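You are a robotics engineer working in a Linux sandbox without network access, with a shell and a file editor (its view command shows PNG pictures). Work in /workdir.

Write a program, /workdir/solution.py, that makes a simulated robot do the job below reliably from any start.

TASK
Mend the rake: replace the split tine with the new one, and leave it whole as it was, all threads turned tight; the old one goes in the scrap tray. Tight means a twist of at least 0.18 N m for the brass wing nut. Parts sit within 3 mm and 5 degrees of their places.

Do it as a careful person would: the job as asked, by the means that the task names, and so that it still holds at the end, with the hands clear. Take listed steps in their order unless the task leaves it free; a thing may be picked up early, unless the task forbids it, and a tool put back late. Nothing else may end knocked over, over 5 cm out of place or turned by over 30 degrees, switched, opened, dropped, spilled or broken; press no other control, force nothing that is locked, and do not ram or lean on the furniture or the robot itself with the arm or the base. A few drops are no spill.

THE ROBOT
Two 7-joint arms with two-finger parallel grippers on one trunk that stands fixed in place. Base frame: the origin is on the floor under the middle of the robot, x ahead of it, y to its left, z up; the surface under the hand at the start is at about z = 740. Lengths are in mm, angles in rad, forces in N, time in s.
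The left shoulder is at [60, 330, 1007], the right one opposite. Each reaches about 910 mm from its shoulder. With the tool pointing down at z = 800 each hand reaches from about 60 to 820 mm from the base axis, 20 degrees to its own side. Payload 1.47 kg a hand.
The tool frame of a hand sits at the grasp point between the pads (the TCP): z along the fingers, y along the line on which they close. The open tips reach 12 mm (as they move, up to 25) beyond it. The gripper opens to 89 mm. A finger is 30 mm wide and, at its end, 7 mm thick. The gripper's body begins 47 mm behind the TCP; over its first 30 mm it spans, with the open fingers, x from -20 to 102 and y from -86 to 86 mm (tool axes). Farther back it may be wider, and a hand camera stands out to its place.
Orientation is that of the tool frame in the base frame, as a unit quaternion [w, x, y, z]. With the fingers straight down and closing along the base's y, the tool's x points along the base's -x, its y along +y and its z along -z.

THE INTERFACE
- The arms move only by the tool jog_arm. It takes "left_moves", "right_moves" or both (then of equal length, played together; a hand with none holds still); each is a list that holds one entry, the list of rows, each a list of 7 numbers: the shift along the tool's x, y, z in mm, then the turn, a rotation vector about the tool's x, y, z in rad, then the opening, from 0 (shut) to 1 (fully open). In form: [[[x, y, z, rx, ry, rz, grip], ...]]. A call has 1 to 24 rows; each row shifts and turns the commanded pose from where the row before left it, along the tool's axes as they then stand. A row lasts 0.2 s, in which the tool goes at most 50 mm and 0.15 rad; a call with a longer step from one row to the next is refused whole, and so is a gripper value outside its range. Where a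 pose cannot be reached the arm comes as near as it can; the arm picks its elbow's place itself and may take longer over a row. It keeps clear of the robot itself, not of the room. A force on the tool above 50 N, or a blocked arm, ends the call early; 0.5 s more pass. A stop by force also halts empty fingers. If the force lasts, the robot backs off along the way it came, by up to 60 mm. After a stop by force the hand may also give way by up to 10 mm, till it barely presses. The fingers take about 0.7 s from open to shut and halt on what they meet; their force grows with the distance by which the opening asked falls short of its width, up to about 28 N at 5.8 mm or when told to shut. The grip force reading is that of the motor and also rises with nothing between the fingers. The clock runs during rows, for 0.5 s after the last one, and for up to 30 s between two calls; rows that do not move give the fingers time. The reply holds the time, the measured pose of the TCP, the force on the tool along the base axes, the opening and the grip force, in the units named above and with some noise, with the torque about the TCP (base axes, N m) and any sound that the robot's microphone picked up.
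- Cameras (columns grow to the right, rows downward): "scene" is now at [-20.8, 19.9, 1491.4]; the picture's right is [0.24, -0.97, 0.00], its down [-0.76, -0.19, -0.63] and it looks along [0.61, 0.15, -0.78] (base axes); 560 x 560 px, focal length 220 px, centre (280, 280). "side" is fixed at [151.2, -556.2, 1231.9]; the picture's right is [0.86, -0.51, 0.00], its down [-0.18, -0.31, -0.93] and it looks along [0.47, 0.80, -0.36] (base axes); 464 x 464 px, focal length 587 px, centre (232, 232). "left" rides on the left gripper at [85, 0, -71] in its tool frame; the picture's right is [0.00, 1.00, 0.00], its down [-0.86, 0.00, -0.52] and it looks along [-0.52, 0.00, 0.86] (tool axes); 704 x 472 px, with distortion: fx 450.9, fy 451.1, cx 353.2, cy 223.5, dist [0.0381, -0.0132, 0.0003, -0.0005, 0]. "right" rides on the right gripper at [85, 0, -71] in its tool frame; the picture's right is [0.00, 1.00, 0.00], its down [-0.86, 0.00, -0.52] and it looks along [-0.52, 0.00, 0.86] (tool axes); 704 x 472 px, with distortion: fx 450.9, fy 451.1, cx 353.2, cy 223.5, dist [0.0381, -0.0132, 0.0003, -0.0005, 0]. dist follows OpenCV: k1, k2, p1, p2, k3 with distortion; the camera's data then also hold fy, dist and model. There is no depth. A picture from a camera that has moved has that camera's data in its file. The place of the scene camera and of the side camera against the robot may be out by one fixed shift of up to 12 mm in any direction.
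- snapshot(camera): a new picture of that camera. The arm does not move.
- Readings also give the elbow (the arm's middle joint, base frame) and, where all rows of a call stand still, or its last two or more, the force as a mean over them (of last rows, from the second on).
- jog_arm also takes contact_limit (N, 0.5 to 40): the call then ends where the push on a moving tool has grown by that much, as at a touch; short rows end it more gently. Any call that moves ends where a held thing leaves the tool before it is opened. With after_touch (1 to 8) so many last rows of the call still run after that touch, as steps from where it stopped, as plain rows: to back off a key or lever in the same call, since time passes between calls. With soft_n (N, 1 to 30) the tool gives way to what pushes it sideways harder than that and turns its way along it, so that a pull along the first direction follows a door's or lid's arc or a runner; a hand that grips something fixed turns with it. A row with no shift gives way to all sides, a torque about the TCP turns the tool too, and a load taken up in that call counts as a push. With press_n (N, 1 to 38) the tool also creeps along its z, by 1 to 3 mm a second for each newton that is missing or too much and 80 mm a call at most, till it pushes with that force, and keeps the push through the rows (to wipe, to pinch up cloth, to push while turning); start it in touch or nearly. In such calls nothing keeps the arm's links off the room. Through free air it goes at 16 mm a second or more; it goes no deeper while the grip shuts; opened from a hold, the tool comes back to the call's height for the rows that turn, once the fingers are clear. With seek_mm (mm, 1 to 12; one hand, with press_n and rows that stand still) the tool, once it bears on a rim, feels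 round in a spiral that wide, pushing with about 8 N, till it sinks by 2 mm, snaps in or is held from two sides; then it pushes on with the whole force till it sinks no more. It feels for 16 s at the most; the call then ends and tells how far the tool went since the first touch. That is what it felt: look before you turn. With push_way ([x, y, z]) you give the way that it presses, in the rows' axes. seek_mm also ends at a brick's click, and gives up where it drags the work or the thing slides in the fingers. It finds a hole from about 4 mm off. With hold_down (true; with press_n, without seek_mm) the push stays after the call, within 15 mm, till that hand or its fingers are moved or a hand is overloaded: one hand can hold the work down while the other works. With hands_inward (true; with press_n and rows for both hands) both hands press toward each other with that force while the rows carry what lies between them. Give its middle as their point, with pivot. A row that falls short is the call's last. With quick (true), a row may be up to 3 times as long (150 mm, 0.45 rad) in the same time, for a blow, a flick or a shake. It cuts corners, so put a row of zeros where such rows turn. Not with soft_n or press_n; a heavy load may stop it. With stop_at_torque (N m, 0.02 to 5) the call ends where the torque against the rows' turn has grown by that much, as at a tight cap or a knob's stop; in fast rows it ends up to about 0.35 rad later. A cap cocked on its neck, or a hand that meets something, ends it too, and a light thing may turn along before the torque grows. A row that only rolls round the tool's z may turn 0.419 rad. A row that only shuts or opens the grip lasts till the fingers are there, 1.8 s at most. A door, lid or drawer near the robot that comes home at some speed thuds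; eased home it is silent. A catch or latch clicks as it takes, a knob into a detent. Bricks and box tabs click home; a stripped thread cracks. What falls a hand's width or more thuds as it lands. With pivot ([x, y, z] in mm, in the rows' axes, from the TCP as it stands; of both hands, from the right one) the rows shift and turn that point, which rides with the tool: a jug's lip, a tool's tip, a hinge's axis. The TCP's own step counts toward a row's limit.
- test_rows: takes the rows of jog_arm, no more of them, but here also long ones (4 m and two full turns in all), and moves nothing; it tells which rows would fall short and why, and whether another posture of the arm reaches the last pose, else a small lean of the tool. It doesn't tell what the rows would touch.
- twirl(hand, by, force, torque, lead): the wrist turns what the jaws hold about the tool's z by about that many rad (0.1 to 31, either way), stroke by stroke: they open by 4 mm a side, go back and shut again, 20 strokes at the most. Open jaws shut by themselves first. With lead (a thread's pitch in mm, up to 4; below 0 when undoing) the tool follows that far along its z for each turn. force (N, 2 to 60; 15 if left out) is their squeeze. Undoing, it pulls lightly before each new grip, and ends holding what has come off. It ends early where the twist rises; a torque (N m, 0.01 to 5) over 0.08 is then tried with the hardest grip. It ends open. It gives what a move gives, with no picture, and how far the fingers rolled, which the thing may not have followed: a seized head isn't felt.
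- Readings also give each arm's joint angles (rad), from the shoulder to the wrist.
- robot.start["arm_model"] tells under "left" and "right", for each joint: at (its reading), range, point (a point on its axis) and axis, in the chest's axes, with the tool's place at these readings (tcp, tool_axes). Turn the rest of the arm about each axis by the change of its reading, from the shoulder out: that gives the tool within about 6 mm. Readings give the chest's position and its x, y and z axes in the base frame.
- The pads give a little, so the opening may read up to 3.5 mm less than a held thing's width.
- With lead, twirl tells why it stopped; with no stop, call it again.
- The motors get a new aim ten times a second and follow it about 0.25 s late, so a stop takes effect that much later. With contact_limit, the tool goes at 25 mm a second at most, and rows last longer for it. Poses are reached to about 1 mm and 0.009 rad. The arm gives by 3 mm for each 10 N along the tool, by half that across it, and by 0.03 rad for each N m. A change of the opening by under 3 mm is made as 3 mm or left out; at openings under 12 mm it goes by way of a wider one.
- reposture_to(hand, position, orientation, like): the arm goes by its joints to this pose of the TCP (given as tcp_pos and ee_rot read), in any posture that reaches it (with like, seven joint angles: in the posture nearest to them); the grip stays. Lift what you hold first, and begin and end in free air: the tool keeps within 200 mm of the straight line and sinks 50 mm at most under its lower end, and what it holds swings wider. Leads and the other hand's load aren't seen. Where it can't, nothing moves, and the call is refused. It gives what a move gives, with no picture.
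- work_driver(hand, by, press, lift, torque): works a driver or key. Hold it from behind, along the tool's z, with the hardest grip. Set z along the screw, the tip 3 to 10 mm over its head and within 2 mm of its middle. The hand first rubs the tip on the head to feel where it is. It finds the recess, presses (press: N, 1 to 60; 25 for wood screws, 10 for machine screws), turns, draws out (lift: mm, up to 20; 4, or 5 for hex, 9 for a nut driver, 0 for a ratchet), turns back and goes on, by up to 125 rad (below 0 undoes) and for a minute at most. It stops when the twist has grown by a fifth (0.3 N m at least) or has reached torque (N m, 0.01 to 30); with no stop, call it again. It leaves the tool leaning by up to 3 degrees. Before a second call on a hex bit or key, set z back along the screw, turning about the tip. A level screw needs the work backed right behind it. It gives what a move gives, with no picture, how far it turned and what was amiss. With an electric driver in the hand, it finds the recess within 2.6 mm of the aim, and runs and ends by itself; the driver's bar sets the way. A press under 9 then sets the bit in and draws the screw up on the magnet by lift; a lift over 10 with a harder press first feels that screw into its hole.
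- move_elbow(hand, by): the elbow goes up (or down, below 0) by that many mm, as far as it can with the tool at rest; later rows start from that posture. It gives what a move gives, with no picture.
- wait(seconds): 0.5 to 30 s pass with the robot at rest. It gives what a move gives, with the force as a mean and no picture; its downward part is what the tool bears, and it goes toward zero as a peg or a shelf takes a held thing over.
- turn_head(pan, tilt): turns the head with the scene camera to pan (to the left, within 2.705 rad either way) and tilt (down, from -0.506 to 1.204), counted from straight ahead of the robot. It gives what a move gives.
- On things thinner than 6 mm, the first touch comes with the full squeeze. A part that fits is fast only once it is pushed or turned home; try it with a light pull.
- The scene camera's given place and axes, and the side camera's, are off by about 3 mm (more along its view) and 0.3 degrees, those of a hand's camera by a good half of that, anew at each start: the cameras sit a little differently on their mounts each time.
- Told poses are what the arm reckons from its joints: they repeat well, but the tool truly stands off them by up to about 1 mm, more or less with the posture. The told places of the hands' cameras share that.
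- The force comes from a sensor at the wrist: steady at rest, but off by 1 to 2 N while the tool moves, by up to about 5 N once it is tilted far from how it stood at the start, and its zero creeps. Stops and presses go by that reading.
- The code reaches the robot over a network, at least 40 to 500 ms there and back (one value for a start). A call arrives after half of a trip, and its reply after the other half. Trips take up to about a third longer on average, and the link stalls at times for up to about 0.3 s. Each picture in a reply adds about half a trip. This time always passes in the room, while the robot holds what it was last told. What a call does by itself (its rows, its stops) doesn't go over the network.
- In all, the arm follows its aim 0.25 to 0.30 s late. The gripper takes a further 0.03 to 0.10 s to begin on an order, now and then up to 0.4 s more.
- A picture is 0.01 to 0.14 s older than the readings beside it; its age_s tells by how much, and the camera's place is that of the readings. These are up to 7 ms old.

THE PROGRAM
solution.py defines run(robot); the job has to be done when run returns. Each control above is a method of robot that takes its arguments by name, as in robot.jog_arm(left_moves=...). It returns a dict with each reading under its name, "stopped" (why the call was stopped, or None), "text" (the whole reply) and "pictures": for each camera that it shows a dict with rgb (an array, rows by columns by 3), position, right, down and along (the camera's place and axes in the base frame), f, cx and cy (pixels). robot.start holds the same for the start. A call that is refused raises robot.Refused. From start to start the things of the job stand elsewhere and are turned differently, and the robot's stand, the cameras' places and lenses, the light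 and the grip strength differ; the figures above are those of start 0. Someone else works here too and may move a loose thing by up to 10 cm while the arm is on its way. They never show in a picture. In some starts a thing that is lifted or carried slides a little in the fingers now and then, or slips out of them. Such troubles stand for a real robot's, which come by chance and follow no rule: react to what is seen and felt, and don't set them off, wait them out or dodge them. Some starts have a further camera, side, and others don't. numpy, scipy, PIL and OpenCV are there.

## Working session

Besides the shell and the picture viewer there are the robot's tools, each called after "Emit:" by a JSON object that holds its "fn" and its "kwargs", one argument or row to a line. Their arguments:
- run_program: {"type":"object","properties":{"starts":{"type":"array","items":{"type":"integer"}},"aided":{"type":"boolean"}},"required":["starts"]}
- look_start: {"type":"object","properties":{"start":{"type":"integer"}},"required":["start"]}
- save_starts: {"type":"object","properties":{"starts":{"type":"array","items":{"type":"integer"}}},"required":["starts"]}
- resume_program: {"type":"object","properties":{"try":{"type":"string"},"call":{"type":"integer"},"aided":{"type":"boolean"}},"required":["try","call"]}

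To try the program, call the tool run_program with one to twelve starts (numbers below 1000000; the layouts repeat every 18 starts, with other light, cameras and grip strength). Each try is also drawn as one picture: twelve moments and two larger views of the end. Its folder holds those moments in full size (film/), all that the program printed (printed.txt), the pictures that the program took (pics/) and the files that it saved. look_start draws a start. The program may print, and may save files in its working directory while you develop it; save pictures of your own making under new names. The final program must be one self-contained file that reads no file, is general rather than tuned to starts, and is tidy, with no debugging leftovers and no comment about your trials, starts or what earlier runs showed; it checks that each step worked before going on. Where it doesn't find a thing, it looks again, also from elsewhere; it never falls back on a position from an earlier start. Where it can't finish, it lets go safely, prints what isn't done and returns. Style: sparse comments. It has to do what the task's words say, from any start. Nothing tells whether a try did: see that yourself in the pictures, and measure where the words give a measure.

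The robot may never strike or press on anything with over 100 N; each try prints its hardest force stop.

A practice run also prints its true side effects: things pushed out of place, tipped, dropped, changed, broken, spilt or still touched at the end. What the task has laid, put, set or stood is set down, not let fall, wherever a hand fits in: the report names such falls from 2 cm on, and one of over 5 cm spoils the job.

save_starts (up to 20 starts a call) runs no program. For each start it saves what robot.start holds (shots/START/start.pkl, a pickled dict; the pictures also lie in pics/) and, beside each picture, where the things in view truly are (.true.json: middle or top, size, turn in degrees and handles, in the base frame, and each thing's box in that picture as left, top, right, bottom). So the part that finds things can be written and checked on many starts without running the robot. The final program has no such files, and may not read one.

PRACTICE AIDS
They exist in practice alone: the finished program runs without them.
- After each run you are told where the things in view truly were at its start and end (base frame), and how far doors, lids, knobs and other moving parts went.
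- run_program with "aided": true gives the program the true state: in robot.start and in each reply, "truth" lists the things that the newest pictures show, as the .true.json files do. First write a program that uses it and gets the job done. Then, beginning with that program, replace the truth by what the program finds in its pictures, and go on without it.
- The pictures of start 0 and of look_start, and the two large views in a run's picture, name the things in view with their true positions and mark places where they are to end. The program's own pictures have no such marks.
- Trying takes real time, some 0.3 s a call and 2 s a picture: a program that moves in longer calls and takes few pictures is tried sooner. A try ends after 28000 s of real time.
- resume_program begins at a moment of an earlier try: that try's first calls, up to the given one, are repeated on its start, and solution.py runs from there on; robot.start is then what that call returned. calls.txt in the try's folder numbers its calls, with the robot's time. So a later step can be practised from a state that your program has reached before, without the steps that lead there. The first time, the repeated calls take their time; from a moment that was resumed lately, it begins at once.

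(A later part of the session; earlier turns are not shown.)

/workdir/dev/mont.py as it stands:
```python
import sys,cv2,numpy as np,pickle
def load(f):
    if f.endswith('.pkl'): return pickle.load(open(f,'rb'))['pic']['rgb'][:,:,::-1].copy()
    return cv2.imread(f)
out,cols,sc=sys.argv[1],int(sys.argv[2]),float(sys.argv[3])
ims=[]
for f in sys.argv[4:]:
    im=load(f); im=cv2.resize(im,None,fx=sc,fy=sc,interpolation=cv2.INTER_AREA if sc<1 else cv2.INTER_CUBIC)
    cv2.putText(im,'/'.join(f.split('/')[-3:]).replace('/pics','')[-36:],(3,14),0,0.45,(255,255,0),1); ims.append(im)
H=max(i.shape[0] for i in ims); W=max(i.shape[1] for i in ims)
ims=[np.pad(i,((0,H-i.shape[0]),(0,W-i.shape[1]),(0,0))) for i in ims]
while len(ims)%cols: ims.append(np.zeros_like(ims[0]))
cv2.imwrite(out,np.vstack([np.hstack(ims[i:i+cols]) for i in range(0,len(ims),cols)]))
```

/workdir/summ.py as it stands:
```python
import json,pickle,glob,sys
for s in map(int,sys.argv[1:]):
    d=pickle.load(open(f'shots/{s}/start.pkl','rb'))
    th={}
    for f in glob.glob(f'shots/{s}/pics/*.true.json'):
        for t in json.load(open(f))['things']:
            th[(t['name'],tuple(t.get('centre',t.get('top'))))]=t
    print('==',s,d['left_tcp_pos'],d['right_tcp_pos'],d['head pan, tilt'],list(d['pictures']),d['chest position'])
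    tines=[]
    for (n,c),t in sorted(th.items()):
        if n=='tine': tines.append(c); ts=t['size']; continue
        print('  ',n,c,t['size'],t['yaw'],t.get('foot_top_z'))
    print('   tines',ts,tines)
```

View /tmp/m.png

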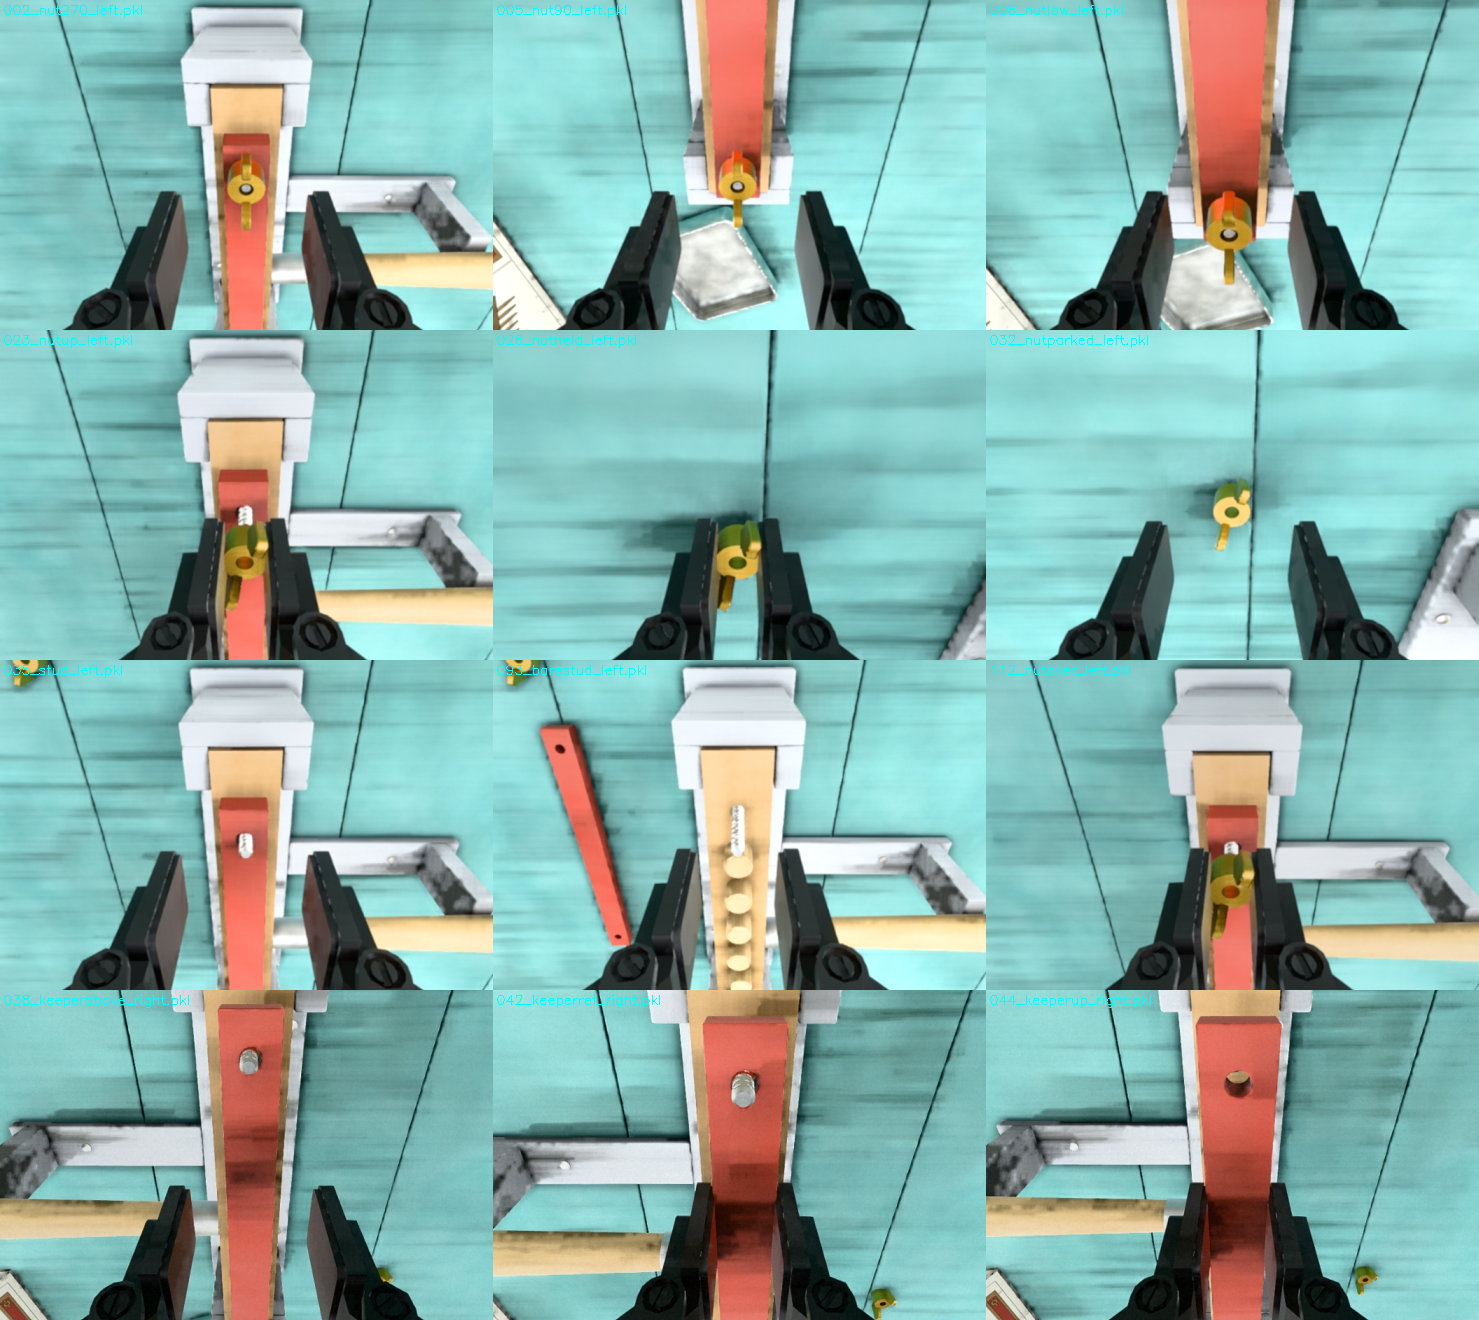

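```bash
cd /workdir/runs/006_start12; python3 /workdir/dev/mont.py /tmp/m.png 3 0.7 *_heads_* *oldgrip* *oldup* *_tray_* *oldlaid* *trayafter* *_new_* *newgrip* *newup* *_hole_* *headsafter* 096_keeperparked*; /workdir/dev/lg 006_start12 63 76 'T tine' | sed 's/ l=\[[^]]*\]//; s/ e=\[[^]]*\]//'
```

```text
63 go t=167.5 l p=[586.1 240.3 1000.1] yaw=293.8 F=[-0.1 -0.6 -0.2] T=[0.09 -0.03 -0.01] w=15.9 gf=28.1
64 go t=168.7 l p=[586. 240.2 999.9] yaw=293.8 F=[0.0 -0.6 -0.2] T=[0.09 -0.01 -0.01] w=15.9 gf=28.3
66 go t=171.3 l p=[585.2 240.3 900.] yaw=293.8 F=[0.3 -0.5 0.2] T=[0.09 0.04 -0.01] w=15.9 gf=27.8
68 go t=173.7 l p=[585.5 240.4 824.7] yaw=293.8 F=[0.4 -0.2 0.0] T=[0.04 0.06 -0.02] w=15.9 gf=27.1
 T split tine [605.0 197.0 778.0] 114.0 51 [740.0 816.0]
 T scrap tray [601.0 206.0 752.0] -66.0 0 [740.0 765.0]
69 go t=176.1 l p=[581.4 249.5 808.3] yaw=293.8 F=[0.2 -0.2 0.4] T=[0.05 0.02 0.0] w=15.9 gf=27.7
 T split tine [602.0 202.0 769.0] 114.0 62 [739.0 800.0]
 T scrap tray [601.0 206.0 752.0] -66.0 0 [740.0 765.0]
70 go t=178.5 l p=[579.1 255.9 791.7] yaw=293.8 F=[0.3 -0.6 0.0] T=[0.1 0.04 -0.01] w=15.9 gf=27.7
 T split tine [601.0 206.0 760.0] 113.0 73 [738.0 782.0]
 T scrap tray [601.0 206.0 752.0] -66.0 0 [740.0 765.0]
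71 go t=180.8 l p=[577. 259.2 774.7] yaw=293.8 F=[0.4 -0.6 0.9] T=[-0.01 0.01 -0.02] w=15.9 gf=28.3
 T split tine [600.0 208.0 751.0] 93.0 84 [738.0 765.0]
 T scrap tray [599.0 210.0 752.0] -66.0 0 [740.0 765.0]
73 grip t=182.8 l p=[577. 259.2 774.7] yaw=293.8 F=[0.3 -0.3 0.0] T=[0.04 0.03 -0.02] w=29.6 gf=0.0
74 go t=184.8 l p=[576.9 259.7 874.6] yaw=293.9 F=[0.2 -0.4 0.0] T=[0.06 0.02 -0.01] w=29.6 gf=0.0
 T split tine [600.0 208.0 750.0] 43.0 87 [739.0 762.0]
 T scrap tray [599.0 210.0 752.0] -66.0 0 [740.0 765.0]
76 go2 t=189.4 l p=[400. 300.3 1000.4] yaw=270.0 F=[0.2 -0.7 -0.1] T=[0.11 0.02 -0.01] w=29.6 gf=0.0
76 go2 t=189.4 r p=[569.9 -374.2 923.2] yaw=269.9 F=[0.0 0.1 0.0] T=[-0.03 -0.01 0.0] w=40.0 gf=0.0
```

View /tmp/m.png

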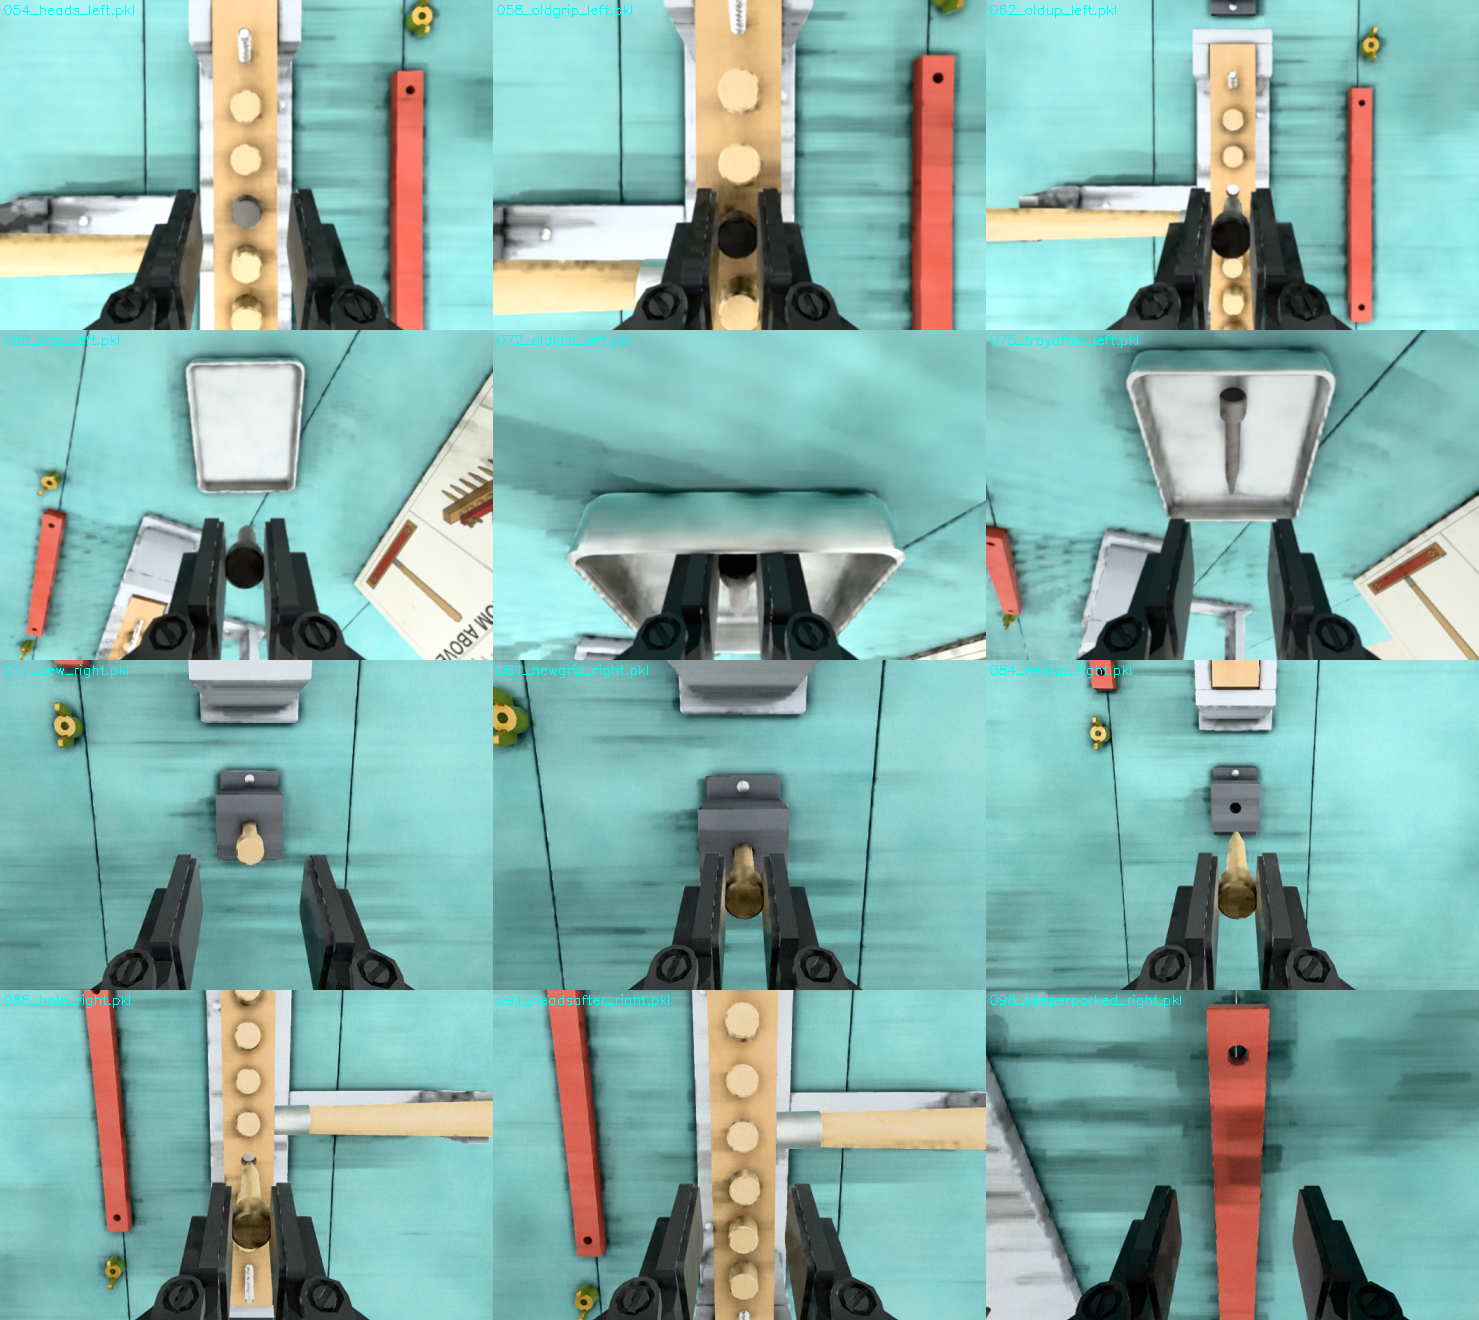

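Emit:
{"fn": "save_starts", "kwargs": {
  "starts": [100,101,102,103,104,105,106,107,108,109,110,111,112,113,114,115,116,117,118,119]
}}

```text
shots/100: start.pkl, pics/000_scene.true.json, pics/000_right.true.json, pics/000_left.true.json, pics/000_side.true.json
shots/101: start.pkl, pics/000_scene.true.json, pics/000_right.true.json, pics/000_left.true.json, pics/000_side.true.json
shots/102: start.pkl, pics/000_scene.true.json, pics/000_right.true.json, pics/000_left.true.json, pics/000_side.true.json
shots/103: start.pkl, pics/000_scene.true.json, pics/000_right.true.json, pics/000_left.true.json, pics/000_side.true.json
shots/104: start.pkl, pics/000_scene.true.json, pics/000_right.true.json, pics/000_left.true.json, pics/000_side.true.json
shots/105: start.pkl, pics/000_scene.true.json, pics/000_right.true.json, pics/000_left.true.json, pics/000_side.true.json
shots/106: start.pkl, pics/000_scene.true.json, pics/000_right.true.json, pics/000_left.true.json, pics/000_side.true.json
shots/107: start.pkl, pics/000_scene.true.json, pics/000_right.true.json, pics/000_left.true.json, pics/000_side.true.json
shots/108: start.pkl, pics/000_scene.true.json, pics/000_right.true.json, pics/000_left.true.json, pics/000_side.true.json
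shots/109: start.pkl, pics/000_scene.true.json, pics/000_right.true.json, pics/000_left.true.json, pics/000_side.true.json
shots/110: start.pkl, pics/000_scene.true.json, pics/000_right.true.json, pics/000_left.true.json, pics/000_side.true.json
shots/111: start.pkl, pics/000_scene.true.json, pics/000_right.true.json, pics/000_left.true.json, pics/000_side.true.json
shots/112: start.pkl, pics/000_scene.true.json, pics/000_right.true.json, pics/000_left.true.json, pics/000_side.true.json
shots/113: start.pkl, pics/000_scene.true.json, pics/000_right.true.json, pics/000_left.true.json, pics/000_side.true.json
shots/114: start.pkl, pics/000_scene.true.json, pics/000_right.true.json, pics/000_left.true.json, pics/000_side.true.json
shots/115: start.pkl, pics/000_scene.true.json, pics/000_right.true.json, pics/000_left.true.json, pics/000_side.true.json
shots/116: start.pkl, pics/000_scene.true.json, pics/000_right.true.json, pics/000_left.true.json, pics/000_side.true.json
shots/117: start.pkl, pics/000_scene.true.json, pics/000_right.true.json, pics/000_left.true.json, pics/000_side.true.json
shots/118: start.pkl, pics/000_scene.true.json, pics/000_right.true.json, pics/000_left.true.json, pics/000_side.true.json
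shots/119: start.pkl, pics/000_scene.true.json, pics/000_right.true.json, pics/000_left.true.json, pics/000_side.true.json
```

```bash
cd /workdir; python3 dev/mont.py /tmp/m.png 6 0.35 $(for s in $(seq 3 17) $(seq 100 119); do echo shots/$s/pics/000_right.png; done); python3 summ.py 100 101 118 119 | grep -E '==|keeper|split|scrap'; for s in $(seq 100 119); do ls shots/$s/pics/*side.png 2>/dev/null | wc -l; done | tr '\n' ' '
```

```text
== 100 [349.5, 175.3, 1127.0] [360.5, -152.9, 1086.2] [0.033, 0.792] ['scene', 'right', 'left', 'side'] [0.0, 0.1, 1007.1]
   keeper strip (620.0, -20.0, 868.0) [256.0, 22.0, 12.0] -90.0 [862.0, 874.0]
   rake scrap (645.0, 274.0, 744.0) [134.0, 104.0] -98.0 None
   split tine (620.0, -48.0, 812.0) [16.0, 16.0, 100.0] -90.0 [762.0, 862.0]
== 101 [354.9, 165.2, 1126.8] [367.7, -136.5, 1147.2] [0.117, 0.826] ['scene', 'right', 'left', 'side'] [0.0, 0.0, 1007.0]
   keeper strip (570.0, 30.0, 868.0) [256.0, 22.0, 12.0] -90.0 [862.0, 874.0]
   rake scrap (696.0, 357.0, 744.0) [134.0, 104.0] -129.0 None
   split tine (570.0, 2.0, 812.0) [16.0, 16.0, 100.0] -90.0 [762.0, 862.0]
== 118 [371.8, 122.8, 1169.8] [352.6, -603.3, 1102.6] [0.11, 0.834] ['scene', 'right', 'left', 'side'] [0.1, 0.0, 1007.1]
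   keeper strip (620.0, -20.0, 868.0) [256.0, 22.0, 12.0] -90.0 [862.0, 874.0]
   rake scrap (645.0, 274.0, 744.0) [134.0, 104.0] -98.0 None
   split tine (620.0, -48.0, 812.0) [16.0, 16.0, 100.0] -90.0 [762.0, 862.0]
== 119 [347.1, 181.3, 1133.7] [377.0, -103.7, 1100.4] [0.202, 0.78] ['scene', 'right', 'left', 'side'] [-0.1, 0.2, 1007.2]
   keeper strip (570.0, 30.0, 868.0) [256.0, 22.0, 12.0] -90.0 [862.0, 874.0]
   rake scrap (696.0, 357.0, 744.0) [134.0, 104.0] -129.0 None
   split tine (570.0, 2.0, 812.0) [16.0, 16.0, 100.0] -90.0 [762.0, 862.0]
1 1 1 1 1 1 1 1 1 1 1 1 1 1 1 1 1 1 1 1 
```

View /tmp/m.png

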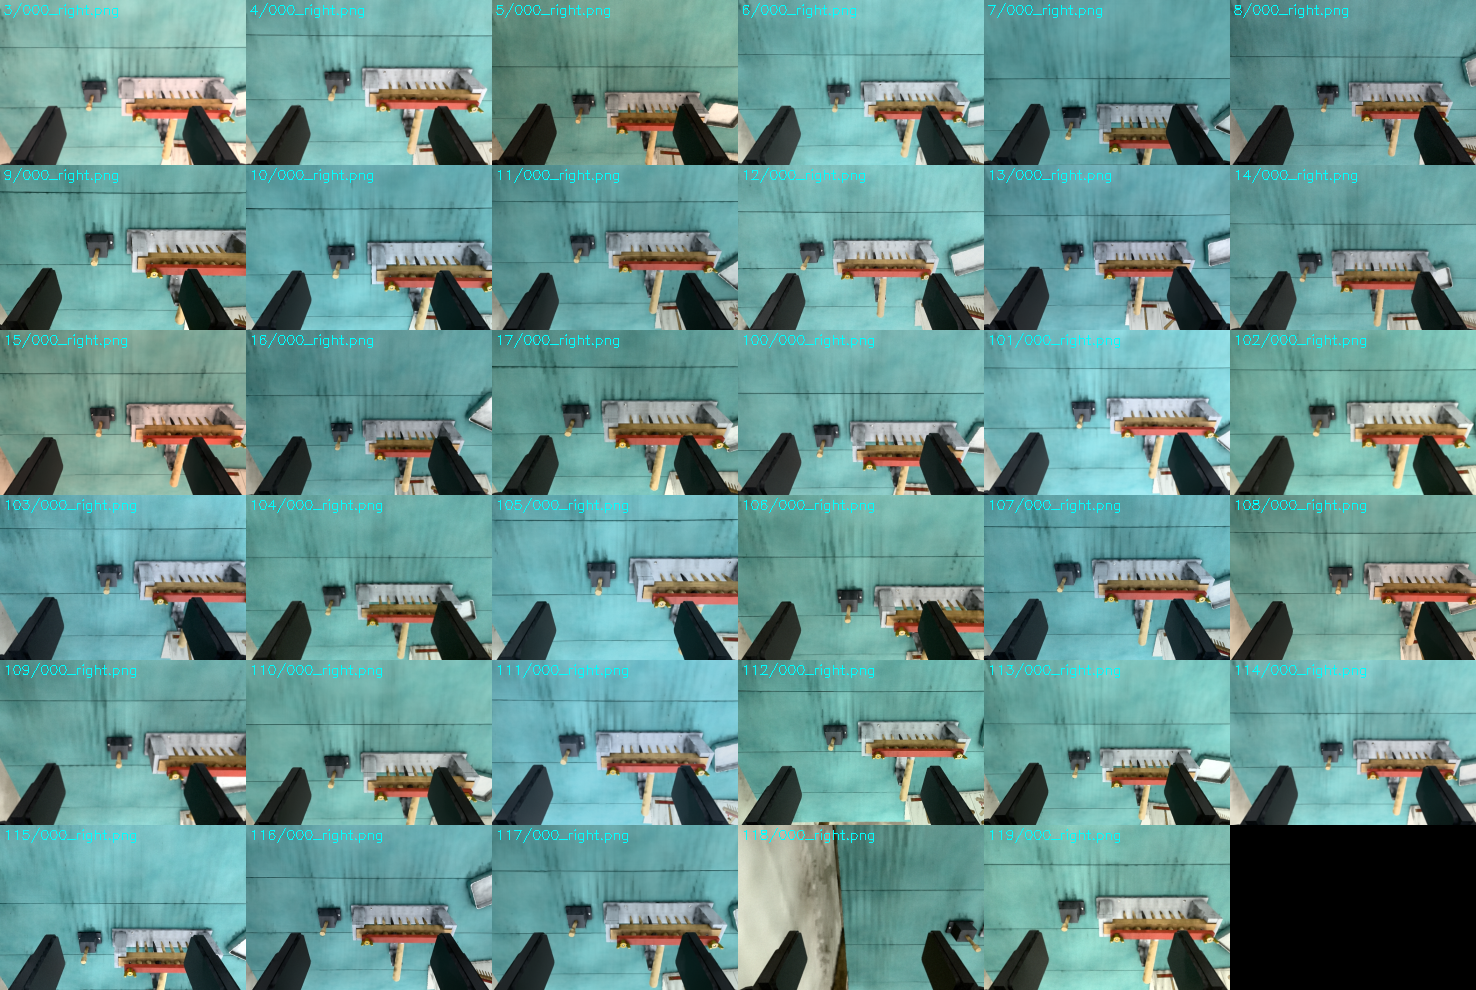

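```bash
cd /workdir; ls; ls dev runs; wc -l dev/*.py; cat dev/motion.py
```

```text
dev
pics
runs
shots
solution.py
start0
summ.py
dev:
a1.py
cam.py
e1.py
e2.py
e3.py
e4.py
lg
lib0.py
mont.py
motion.py

runs:
002_start0
003_start0
004_start0
005_start1
005_start12
005_start16
005_start2
005_start5
005_start7
006_start0
006_start12
006_start2
006_start5
  112 dev/a1.py
   28 dev/cam.py
   28 dev/e1.py
   13 dev/e2.py
   22 dev/e3.py
   17 dev/e4.py
   77 dev/lib0.py
   13 dev/mont.py
   84 dev/motion.py
  394 total
import numpy as np, cv2, pickle, time
from scipy.spatial.transform import Rotation as Rot
np.set_printoptions(precision=2, suppress=True, linewidth=200)
LOG=open('log.txt','w')
def log(*a): print(*a,file=LOG,flush=True)
HANDS=('left','right'); SIDE={'left':1,'right':-1}
UP=np.array([0,0,1.]); DOWN=np.diag([-1.,1,-1]); SPAN=88.8
def turn(v): return Rot.from_rotvec(v).as_matrix()
def rotvec(R): return Rot.from_matrix(R).as_rotvec()
def heading(a): return np.array([np.cos(a),np.sin(a),0.])
def attitude(yaw,lean=(0,0,0)): return turn(lean)@turn(yaw*UP)@DOWN
def split(R):
    axis=np.cross(-UP,R[:,2]); s=np.linalg.norm(axis)
    lean=axis/max(s,1e-9)*np.arctan2(s,-R[2,2])
    return rotvec(turn(-lean)@R@DOWN)[2],lean
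def near(a,ref,period=2*np.pi): return a+period*np.round((ref-a)/period)
class Bot:
    def __init__(s,robot):
        s.r=robot; s.last=dict(robot.start); s.calls=0
        s.opening={h:(0 if s.last[h+'_grip_force']>5 else min(1,s.last[h+'_grip_width']/SPAN)) for h in HANDS}
        s.aim={h:s.pose(h) for h in HANDS}
    def pose(s,h):
        q=s.last[h+'_ee_rot']
        return np.array(s.last[h+'_tcp_pos'],float),Rot.from_quat([*q[1:],q[0]]).as_matrix()
    def yaw(s,h):
        p,R=s.aim[h]
        return near(split(R)[0],np.pi+np.arctan2(p[1]-330*SIDE[h],p[0]-60)+SIDE[h]*s.last[h+'_joint angles'][6])
    def note(s,rep,hands,tag):
        s.last.update(rep); s.calls+=1
        for h in hands:
            p,R=s.pose(h); y,l=split(R)
            log(f"{s.calls} {tag} t={rep.get('time')} {h[0]} p={p} e={p-s.aim[h][0]} yaw={np.degrees(y)%360:.1f} l={np.degrees(l[:2])} F={rep.get(h+'_contact_force')} T={rep.get(h+'_torque')} w={rep.get(h+'_grip_width')} gf={rep.get(h+'_grip_force')} j7={rep.get(h+'_joint angles')[6]}")
        extra=[l for l in rep['text'].split('\n') if not l.startswith(('time','left_','right_','chest','head','left joints','right joints'))]
        if extra: log('    >>',' | '.join(extra))
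    def still(s,h,n=2): return [[0,0,0,0,0,0,s.opening[h]]]*n
    def roll(s,h,angle,step=0.41):
        n=int(np.ceil(abs(angle)/step-1e-6))
        return [[0,0,0,0,0,angle/n,s.opening[h]] for _ in range(n)]
    def jaws(s,h,width):
        s.opening[h]=min(1.,width/SPAN); return s.still(h,1)
    def path(s,h,goals,step=45):
        p,R=s.aim[h]; yaw,lean=s.yaw(h),split(R)[1]; rows=[]
        for g in goals:
            p1=np.array(g[0],float); yaw1=g[1] if len(g)>1 and g[1] is not None else yaw
            lean1=np.array(g[2],float) if len(g)>2 else lean
            if abs(yaw1-yaw)>0.6:
                rows+=s.roll(h,yaw-yaw1); yaw=yaw1; R=attitude(yaw,lean)
            n=int(np.ceil(max(np.linalg.norm(p1-p)/step,(abs(yaw1-yaw)+np.linalg.norm(lean1-lean))/0.14,1e-6)))
            p0=p
            for k in np.arange(1,n+1)/n:
                pk,Rk=p0+(p1-p0)*k,attitude(yaw+(yaw1-yaw)*k,lean+(lean1-lean)*k)
                rows.append([*(R.T@(pk-p)),*rotvec(R.T@Rk),s.opening[h]]); p,R=pk,Rk
            yaw,lean=yaw1,lean1
        return rows
    def play(s,rows,tag='',**kw):
        n=max(map(len,rows.values()))
        rows={h:r+[[0,0,0,0,0,0,r[-1][6]]]*(n-len(r)) for h,r in rows.items()}
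        for i in range(0,n,24):
            part={h:[[float(v) for v in r] for r in rr[i:i+24]] for h,rr in rows.items()}
            rep=s.r.jog_arm(**{h+'_moves':[r] for h,r in part.items()},**kw)
            s.last.update(rep)
            cut=bool(rep['stopped']) or 'out of reach' in rep['text'] or 'press_n' in kw
            for h in rows:
                p,R=s.aim[h]
                for r in part[h]: p=p+R@r[:3]; R=R@turn(r[3:6])
                s.aim[h]=s.pose(h) if cut else (p,R)
            s.note(rep,rows,tag)
            if cut: return False
        return True
    def go(s,h,*goals,step=45,tag='go',still=2,**kw):
        return s.play({h:s.path(h,goals,step)+s.still(h,0 if kw else still)},tag,**kw)
    def go2(s,goals,step=45,tag='go2',still=2,**kw):
        return s.play({h:s.path(h,g,step)+s.still(h,still) for h,g in goals.items()},tag,**kw)
    def grip(s,h,w): return s.play({h:s.jaws(h,w)},'grip')
    def snap(s,cam,name):
        rep=s.r.snapshot(camera=cam); pic=rep['pictures'][cam]; s.calls+=1
        if 'truth' in rep: s.last['truth']=rep['truth']
        pickle.dump({'pic':pic,'rep':{k:v for k,v in s.last.items() if k not in('pictures','arm_model')}},open(f'{s.calls:03d}_{name}_{cam}.pkl','wb'))
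        log(s.calls,'snap',name,cam)
        return pic
    def find(s,name): return [t for t in s.last.get('truth',[]) if t['name']==name]
    def show(s,*names):
        for t in s.last.get('truth') or []:
            if t['name'] in names: log('       T',t['name'],t['centre'],t['yaw'],t['tilt'],t['foot_top_z'])
```

```bash
cd /workdir; cat dev/a1.py; cat dev/cam.py dev/mont.py dev/lg summ.py
```

```text
D=np.radians; NUT='brass wing nut'
def run(robot):
    b=Bot(robot); Z=np.zeros(3)
    c=np.array(b.find('keeper strip')[0]['centre']); c[2]=0
    tray=b.find('rake scrap')[0]
    N={h:c+[0,112*SIDE[h],0] for h in HANDS}
    for h in HANDS: b.jaws(h,46)
    b.go2({h:[(b.aim[h][0],D(270)),(N[h]+930*UP,)] for h in HANDS})
    for h in HANDS: b.snap(h,'nut270')
    b.go2({h:[(N[h]+930*UP,D(90))] for h in HANDS})
    for h in HANDS: b.snap(h,'nut90')
    b.go2({h:[(N[h]+901*UP,)] for h in HANDS})
    for h in HANDS: b.snap(h,'nutlow')
    rows={h:[] for h in HANDS}
    for h in HANDS:
        for k in range(13):
            if k: rows[h]+=b.jaws(h,46)+b.roll(h,np.pi)+b.still(h,1)
            rows[h]+=b.jaws(h,0)+[[0,0,-0.5,0,0,0,0]]+b.roll(h,-np.pi)+b.still(h,1)
    b.play(rows,'undo'); b.show(NUT,'keeper strip')
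    b.go2({h:[(b.aim[h][0]+3*UP,)] for h in HANDS}); b.show(NUT,'keeper strip')
    b.go2({h:[(N[h]+922*UP,)] for h in HANDS},step=4); b.show(NUT,'keeper strip')
    for h in HANDS: b.snap(h,'nutup')
    P={h:c+[-150,175*SIDE[h],0] for h in HANDS}
    b.go2({h:[(P[h]+922*UP,),(P[h]+775*UP,)] for h in HANDS})
    for h in HANDS: b.snap(h,'nutheld')
    b.show(NUT)
    parked={}
    for h in HANDS:
        b.go(h,(P[h]+760*UP,),step=2,contact_limit=2,tag='touch'); parked[h]=b.pose(h)[0]; b.show(NUT)
    b.play({h:b.jaws(h,46) for h in HANDS})
    b.go2({h:[(P[h]+800*UP,)] for h in HANDS})
    for h in HANDS: b.snap(h,'nutparked')
    b.show(NUT)
    b.go2({h:[(P[h]+930*UP,),(N[h]+925*UP,)] for h in HANDS})
    for h in HANDS: b.snap(h,'stud')
    k='left' if c[1]>=0 else 'right'; o='right' if k=='left' else 'left'; s=SIDE[k]
    ky=D(270) if k=='left' else D(90)
    G=c+[0,55*s,0]; rest={h:np.array([400,300*SIDE[h],1000.]) for h in HANDS}
    b.go2({o:[(rest[o],)],k:[(N[k]+925*UP,ky),(G+915*UP,)]})
    b.snap(k,'keeperabove')
    b.go(k,(G+888*UP,)); b.snap(k,'keeperopen'); b.grip(k,0); b.snap(k,'keeperref'); b.show('keeper strip')
    b.go(k,(G+918*UP,),step=4); b.snap(k,'keeperup'); b.show('keeper strip')
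    KP=G+[-140,0,0]
    b.go(k,(KP+918*UP,),(KP+775*UP,)); b.snap(k,'keeperheld')
    b.go(k,(KP+760*UP,),step=2,contact_limit=2,tag='touch'); kp=b.pose(k)[0]
    b.grip(k,46); b.go(k,(KP+800*UP,)); b.snap(k,'keeperparked'); b.show('keeper strip')
    b.go(k,(KP+930*UP,))
    if k=='right': b.go(k,(rest[k],))
    h='left'; t=D(30); lean=np.array([-t,0,0]); R=attitude(D(90),lean)
    T=c+[0,-28,0]; b.jaws(h,34)
    corner=np.array([-15,0,25.])
    tcp=lambda q,R: q-R@corner
    g=tcp(T+[0,6,849],R)
    b.go(h,(b.aim[h][0],D(90)),(g+45*UP,D(90),lean)); b.snap(h,'heads')
    b.go(h,(g,),step=15); b.snap(h,'headlow'); b.grip(h,0); b.snap(h,'oldgrip')
    b.go(h,(g+10*UP,),step=3); b.show('split tine')
    b.go(h,(g+60*UP,),step=10); b.show('split tine')
    b.go(h,(g+120*UP,),step=20); b.snap(h,'oldup'); b.show('split tine')
    head=R.T@(T+855*UP-g); axis=R.T@-UP
    tc=np.array(tray['top']); ty=near(D(tray['yaw']),D(270),np.pi); e=heading(ty)
    ln=np.cross(e,UP)*D(20); R2=attitude(ty,ln); a=R2@axis
    log('axis',a,'e',e)
    tip=tc+e*48+2*UP
    p=tip-a*93-R2@head
    mid=np.array([min(p[0],620),p[1],1000])
    b.go(h,(mid,),(mid,ty),(mid,ty,Z)); b.snap(h,'tray')
    b.go(h,(np.array([*p[:2],900]),ty,ln)); b.snap(h,'tray2')
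    b.go(h,(p,)); b.show('split tine','scrap tray')
    th0=np.arccos(-a[2])
    for th in np.linspace(th0,D(83),4)[1:]:
        b.go(h,(tip-93*(e*np.sin(th)-UP*np.cos(th))-R2@head-2*UP,),step=4); b.show('split tine','scrap tray')
    b.snap(h,'oldlaid')
    b.grip(h,30); b.go(h,(b.aim[h][0]+100*UP,)); b.snap(h,'trayafter'); b.show('split tine','scrap tray')
    h='right'; t=D(20); lean=np.array([t,0,0]); R=attitude(D(270),lean); H=c+[0,-250,0]; b.jaws(h,40)
    g=tcp(H+[0,-9,835],R)
    b.go2({'left':[(np.array([*b.aim['left'][0][:2],950]),),(rest['left'],D(270),Z)],h:[(g+60*UP,D(270),lean)]}); b.snap(h,'new')
    b.go(h,(g,),step=15); b.snap(h,'newlow'); b.grip(h,0); b.snap(h,'newgrip')
    b.go(h,(g+10*UP,),step=3); b.go(h,(g+150*UP,),step=20); b.snap(h,'newup')
    g2=g+T-H+14*UP
    b.go(h,(np.array([*g2[:2],g[2]+150]),),(g2+95*UP,)); b.snap(h,'hole')
    b.go(h,(g2-2*UP,),step=5,contact_limit=4,tag='insert'); b.snap(h,'newin'); b.show('tine')
    b.grip(h,34); b.go(h,(g2+45*UP,)); b.snap(h,'headsafter'); b.show('tine')
    b.jaws(h,46)
    b.go2({h:[(N[h]+925*UP,D(270),Z)] for h in HANDS})
    for h in HANDS: b.snap(h,'barestud')
    b.go2({o:[(rest[o],)],k:[(KP+925*UP,ky),(KP+800*UP,)]}); b.snap(k,'keeperparked'); b.show('keeper strip')
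    b.go(k,(kp,)); b.grip(k,0); b.snap(k,'keeperheld')
    b.go(k,(KP+918*UP,),(G+918*UP,),(G+904*UP,)); b.snap(k,'keeperover'); b.show('keeper strip','olive rake')
    b.go(k,(G+884*UP,),step=2,contact_limit=3,tag='keeperdown'); b.snap(k,'keeperdown'); b.show('keeper strip','olive rake')
    b.grip(k,46); b.go(k,(G+925*UP,)); b.show('keeper strip')
    b.go2({h:[(P[h]+925*UP,D(270)),(P[h]+800*UP,)] for h in HANDS})
    for h in HANDS: b.snap(h,'nutparked')
    b.go2({h:[(parked[h],)] for h in HANDS}); b.play({h:b.jaws(h,0) for h in HANDS})
    b.go2({h:[(P[h]+922*UP,),(N[h]+922*UP,),(N[h]+917*UP,)] for h in HANDS})
    for h in HANDS: b.snap(h,'nutover')
    b.show(NUT,'keeper strip')
    for h in HANDS:
        b.go(h,(N[h]+900*UP,),step=2,contact_limit=3,tag='nutdown'); b.show(NUT); b.snap(h,'nutdown')
    for k in range(10):
        rows={h:(b.jaws(h,46)+b.roll(h,-np.pi)+[[0,0,-0.3,0,0,0,46/SPAN]]+b.jaws(h,0) if k else [])+[[0,0,0.8,0,0,0,0]]+b.roll(h,np.pi)+b.still(h,2) for h in HANDS}
        ok=b.play(rows,'screw%d'%k,stop_at_torque=0.15); b.show(NUT)
        if not ok: break
    for h in HANDS:
        for k in range(5):
            b.play({h:b.jaws(h,46)+b.roll(h,-np.pi)+b.still(h,1)+b.jaws(h,0)},'back')
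            ok=b.play({h:[[0,0,0.5,0,0,0,0]]+b.roll(h,np.pi,0.15)},'slow',stop_at_torque=0.1); b.show(NUT)
            if not ok: break
        for k in range(20):
            b.play({h:b.roll(h,0.03)+b.still(h,2)},'tight'); b.show(NUT)
            if b.last[h+'_torque'][2]>0.27: break
        b.grip(h,46); b.go(h,(N[h]+930*UP,)); b.snap(h,'final')
    print('time',b.last['time'])
import numpy as np,cv2,pickle,json
np.set_printoptions(precision=2, suppress=True, linewidth=200)
def loadpic(f):
    if f.endswith('.pkl'): return pickle.load(open(f,'rb'))['pic']
    d=json.load(open(f[:-4]+'.json')); d={k:np.array(v) if isinstance(v,list) else v for k,v in d.items()}
    d['rgb']=cv2.imread(f)[:,:,::-1].copy(); return d
def Kd(p): return np.array([[p['f'],0,p['cx']],[0,p.get('fy',p['f']),p['cy']],[0,0,1.]]),np.array(p.get('dist',[0]*5),float)
def RR(p): return np.array([p['right'],p['down'],p['along']],float)
def proj(p,X):
    X=np.asarray(X,float).reshape(-1,3); c=(X-p['position'])@RR(p).T; K,d=Kd(p)
    return cv2.projectPoints(c,np.zeros(3),np.zeros(3),K,d)[0].reshape(-1,2)
def ray(p,uv):
    K,d=Kd(p); n=cv2.undistortPoints(np.asarray(uv,float).reshape(-1,1,2),K,d).reshape(-1,2)
    return np.c_[n,np.ones(len(n))]@RR(p)
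def onplane(p,uv,ax,val):
    r=ray(p,uv); return p['position']+r*((val-p['position'][ax])/r[:,ax])[:,None]
def rectify(p,o,u,v,ur,vr,sc):
    a=np.arange(ur[0],ur[1],1/sc); b=np.arange(vr[0],vr[1],1/sc)
    A,B=np.meshgrid(a,b); X=np.array(o)+A[...,None]*np.array(u)+B[...,None]*np.array(v)
    uv=proj(p,X).reshape(*A.shape,2).astype(np.float32)
    return cv2.remap(p['rgb'],uv[...,0],uv[...,1],cv2.INTER_CUBIC)
def grid(im,ur,vr,sc,st=5):
    im=im[:,:,::-1].copy(); o=im.copy()
    for a in range(int(np.ceil(ur[0]/st))*st,int(ur[1]),st):
        x=int((a-ur[0])*sc); cv2.line(o,(x,0),(x,im.shape[0]),(255,255,255),1); cv2.putText(im,str(a),(x+1,10),0,0.35,(255,255,0))
    for a in range(int(np.ceil(vr[0]/st))*st,int(vr[1]),st):
        x=int((a-vr[0])*sc); cv2.line(o,(0,x),(im.shape[1],x),(255,255,255),1); cv2.putText(im,str(a),(0,x-1),0,0.35,(255,255,0))
    return cv2.addWeighted(im,0.75,o,0.25,0)
import sys,cv2,numpy as np,pickle
def load(f):
    if f.endswith('.pkl'): return pickle.load(open(f,'rb'))['pic']['rgb'][:,:,::-1].copy()
    return cv2.imread(f)
out,cols,sc=sys.argv[1],int(sys.argv[2]),float(sys.argv[3])
ims=[]
for f in sys.argv[4:]:
    im=load(f); im=cv2.resize(im,None,fx=sc,fy=sc,interpolation=cv2.INTER_AREA if sc<1 else cv2.INTER_CUBIC)
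    cv2.putText(im,'/'.join(f.split('/')[-3:]).replace('/pics','')[-36:],(3,14),0,0.45,(255,255,0),1); ims.append(im)
H=max(i.shape[0] for i in ims); W=max(i.shape[1] for i in ims)
ims=[np.pad(i,((0,H-i.shape[0]),(0,W-i.shape[1]),(0,0))) for i in ims]
while len(ims)%cols: ims.append(np.zeros_like(ims[0]))
cv2.imwrite(out,np.vstack([np.hstack(ims[i:i+cols]) for i in range(0,len(ims),cols)]))
#!/bin/bash
# lg dir from to [grep -v pattern]
awk -v a=$2 -v b=$3 '/^[0-9]+ /{n=$1} n>=a&&n<=b' /workdir/runs/$1/log.txt | grep -v ' snap ' | grep -vE "${4:-XXXX}" | sed 's/brass wing //; s/  */ /g; s/ j7=.*//; s/\[ /[/g; s/ \]/]/g; s/, / /g; s/; the commanded pose now.*//; s/the force on the tool changed by as much as was asked/touch/' | cut -c1-${W:-200}
import json,pickle,glob,sys
for s in map(int,sys.argv[1:]):
    d=pickle.load(open(f'shots/{s}/start.pkl','rb'))
    th={}
    for f in glob.glob(f'shots/{s}/pics/*.true.json'):
        for t in json.load(open(f))['things']:
            th[(t['name'],tuple(t.get('centre',t.get('top'))))]=t
    print('==',s,d['left_tcp_pos'],d['right_tcp_pos'],d['head pan, tilt'],list(d['pictures']),d['chest position'])
    tines=[]
    for (n,c),t in sorted(th.items()):
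        if n=='tine': tines.append(c); ts=t['size']; continue
        print('  ',n,c,t['size'],t['yaw'],t.get('foot_top_z'))
    print('   tines',ts,tines)
```

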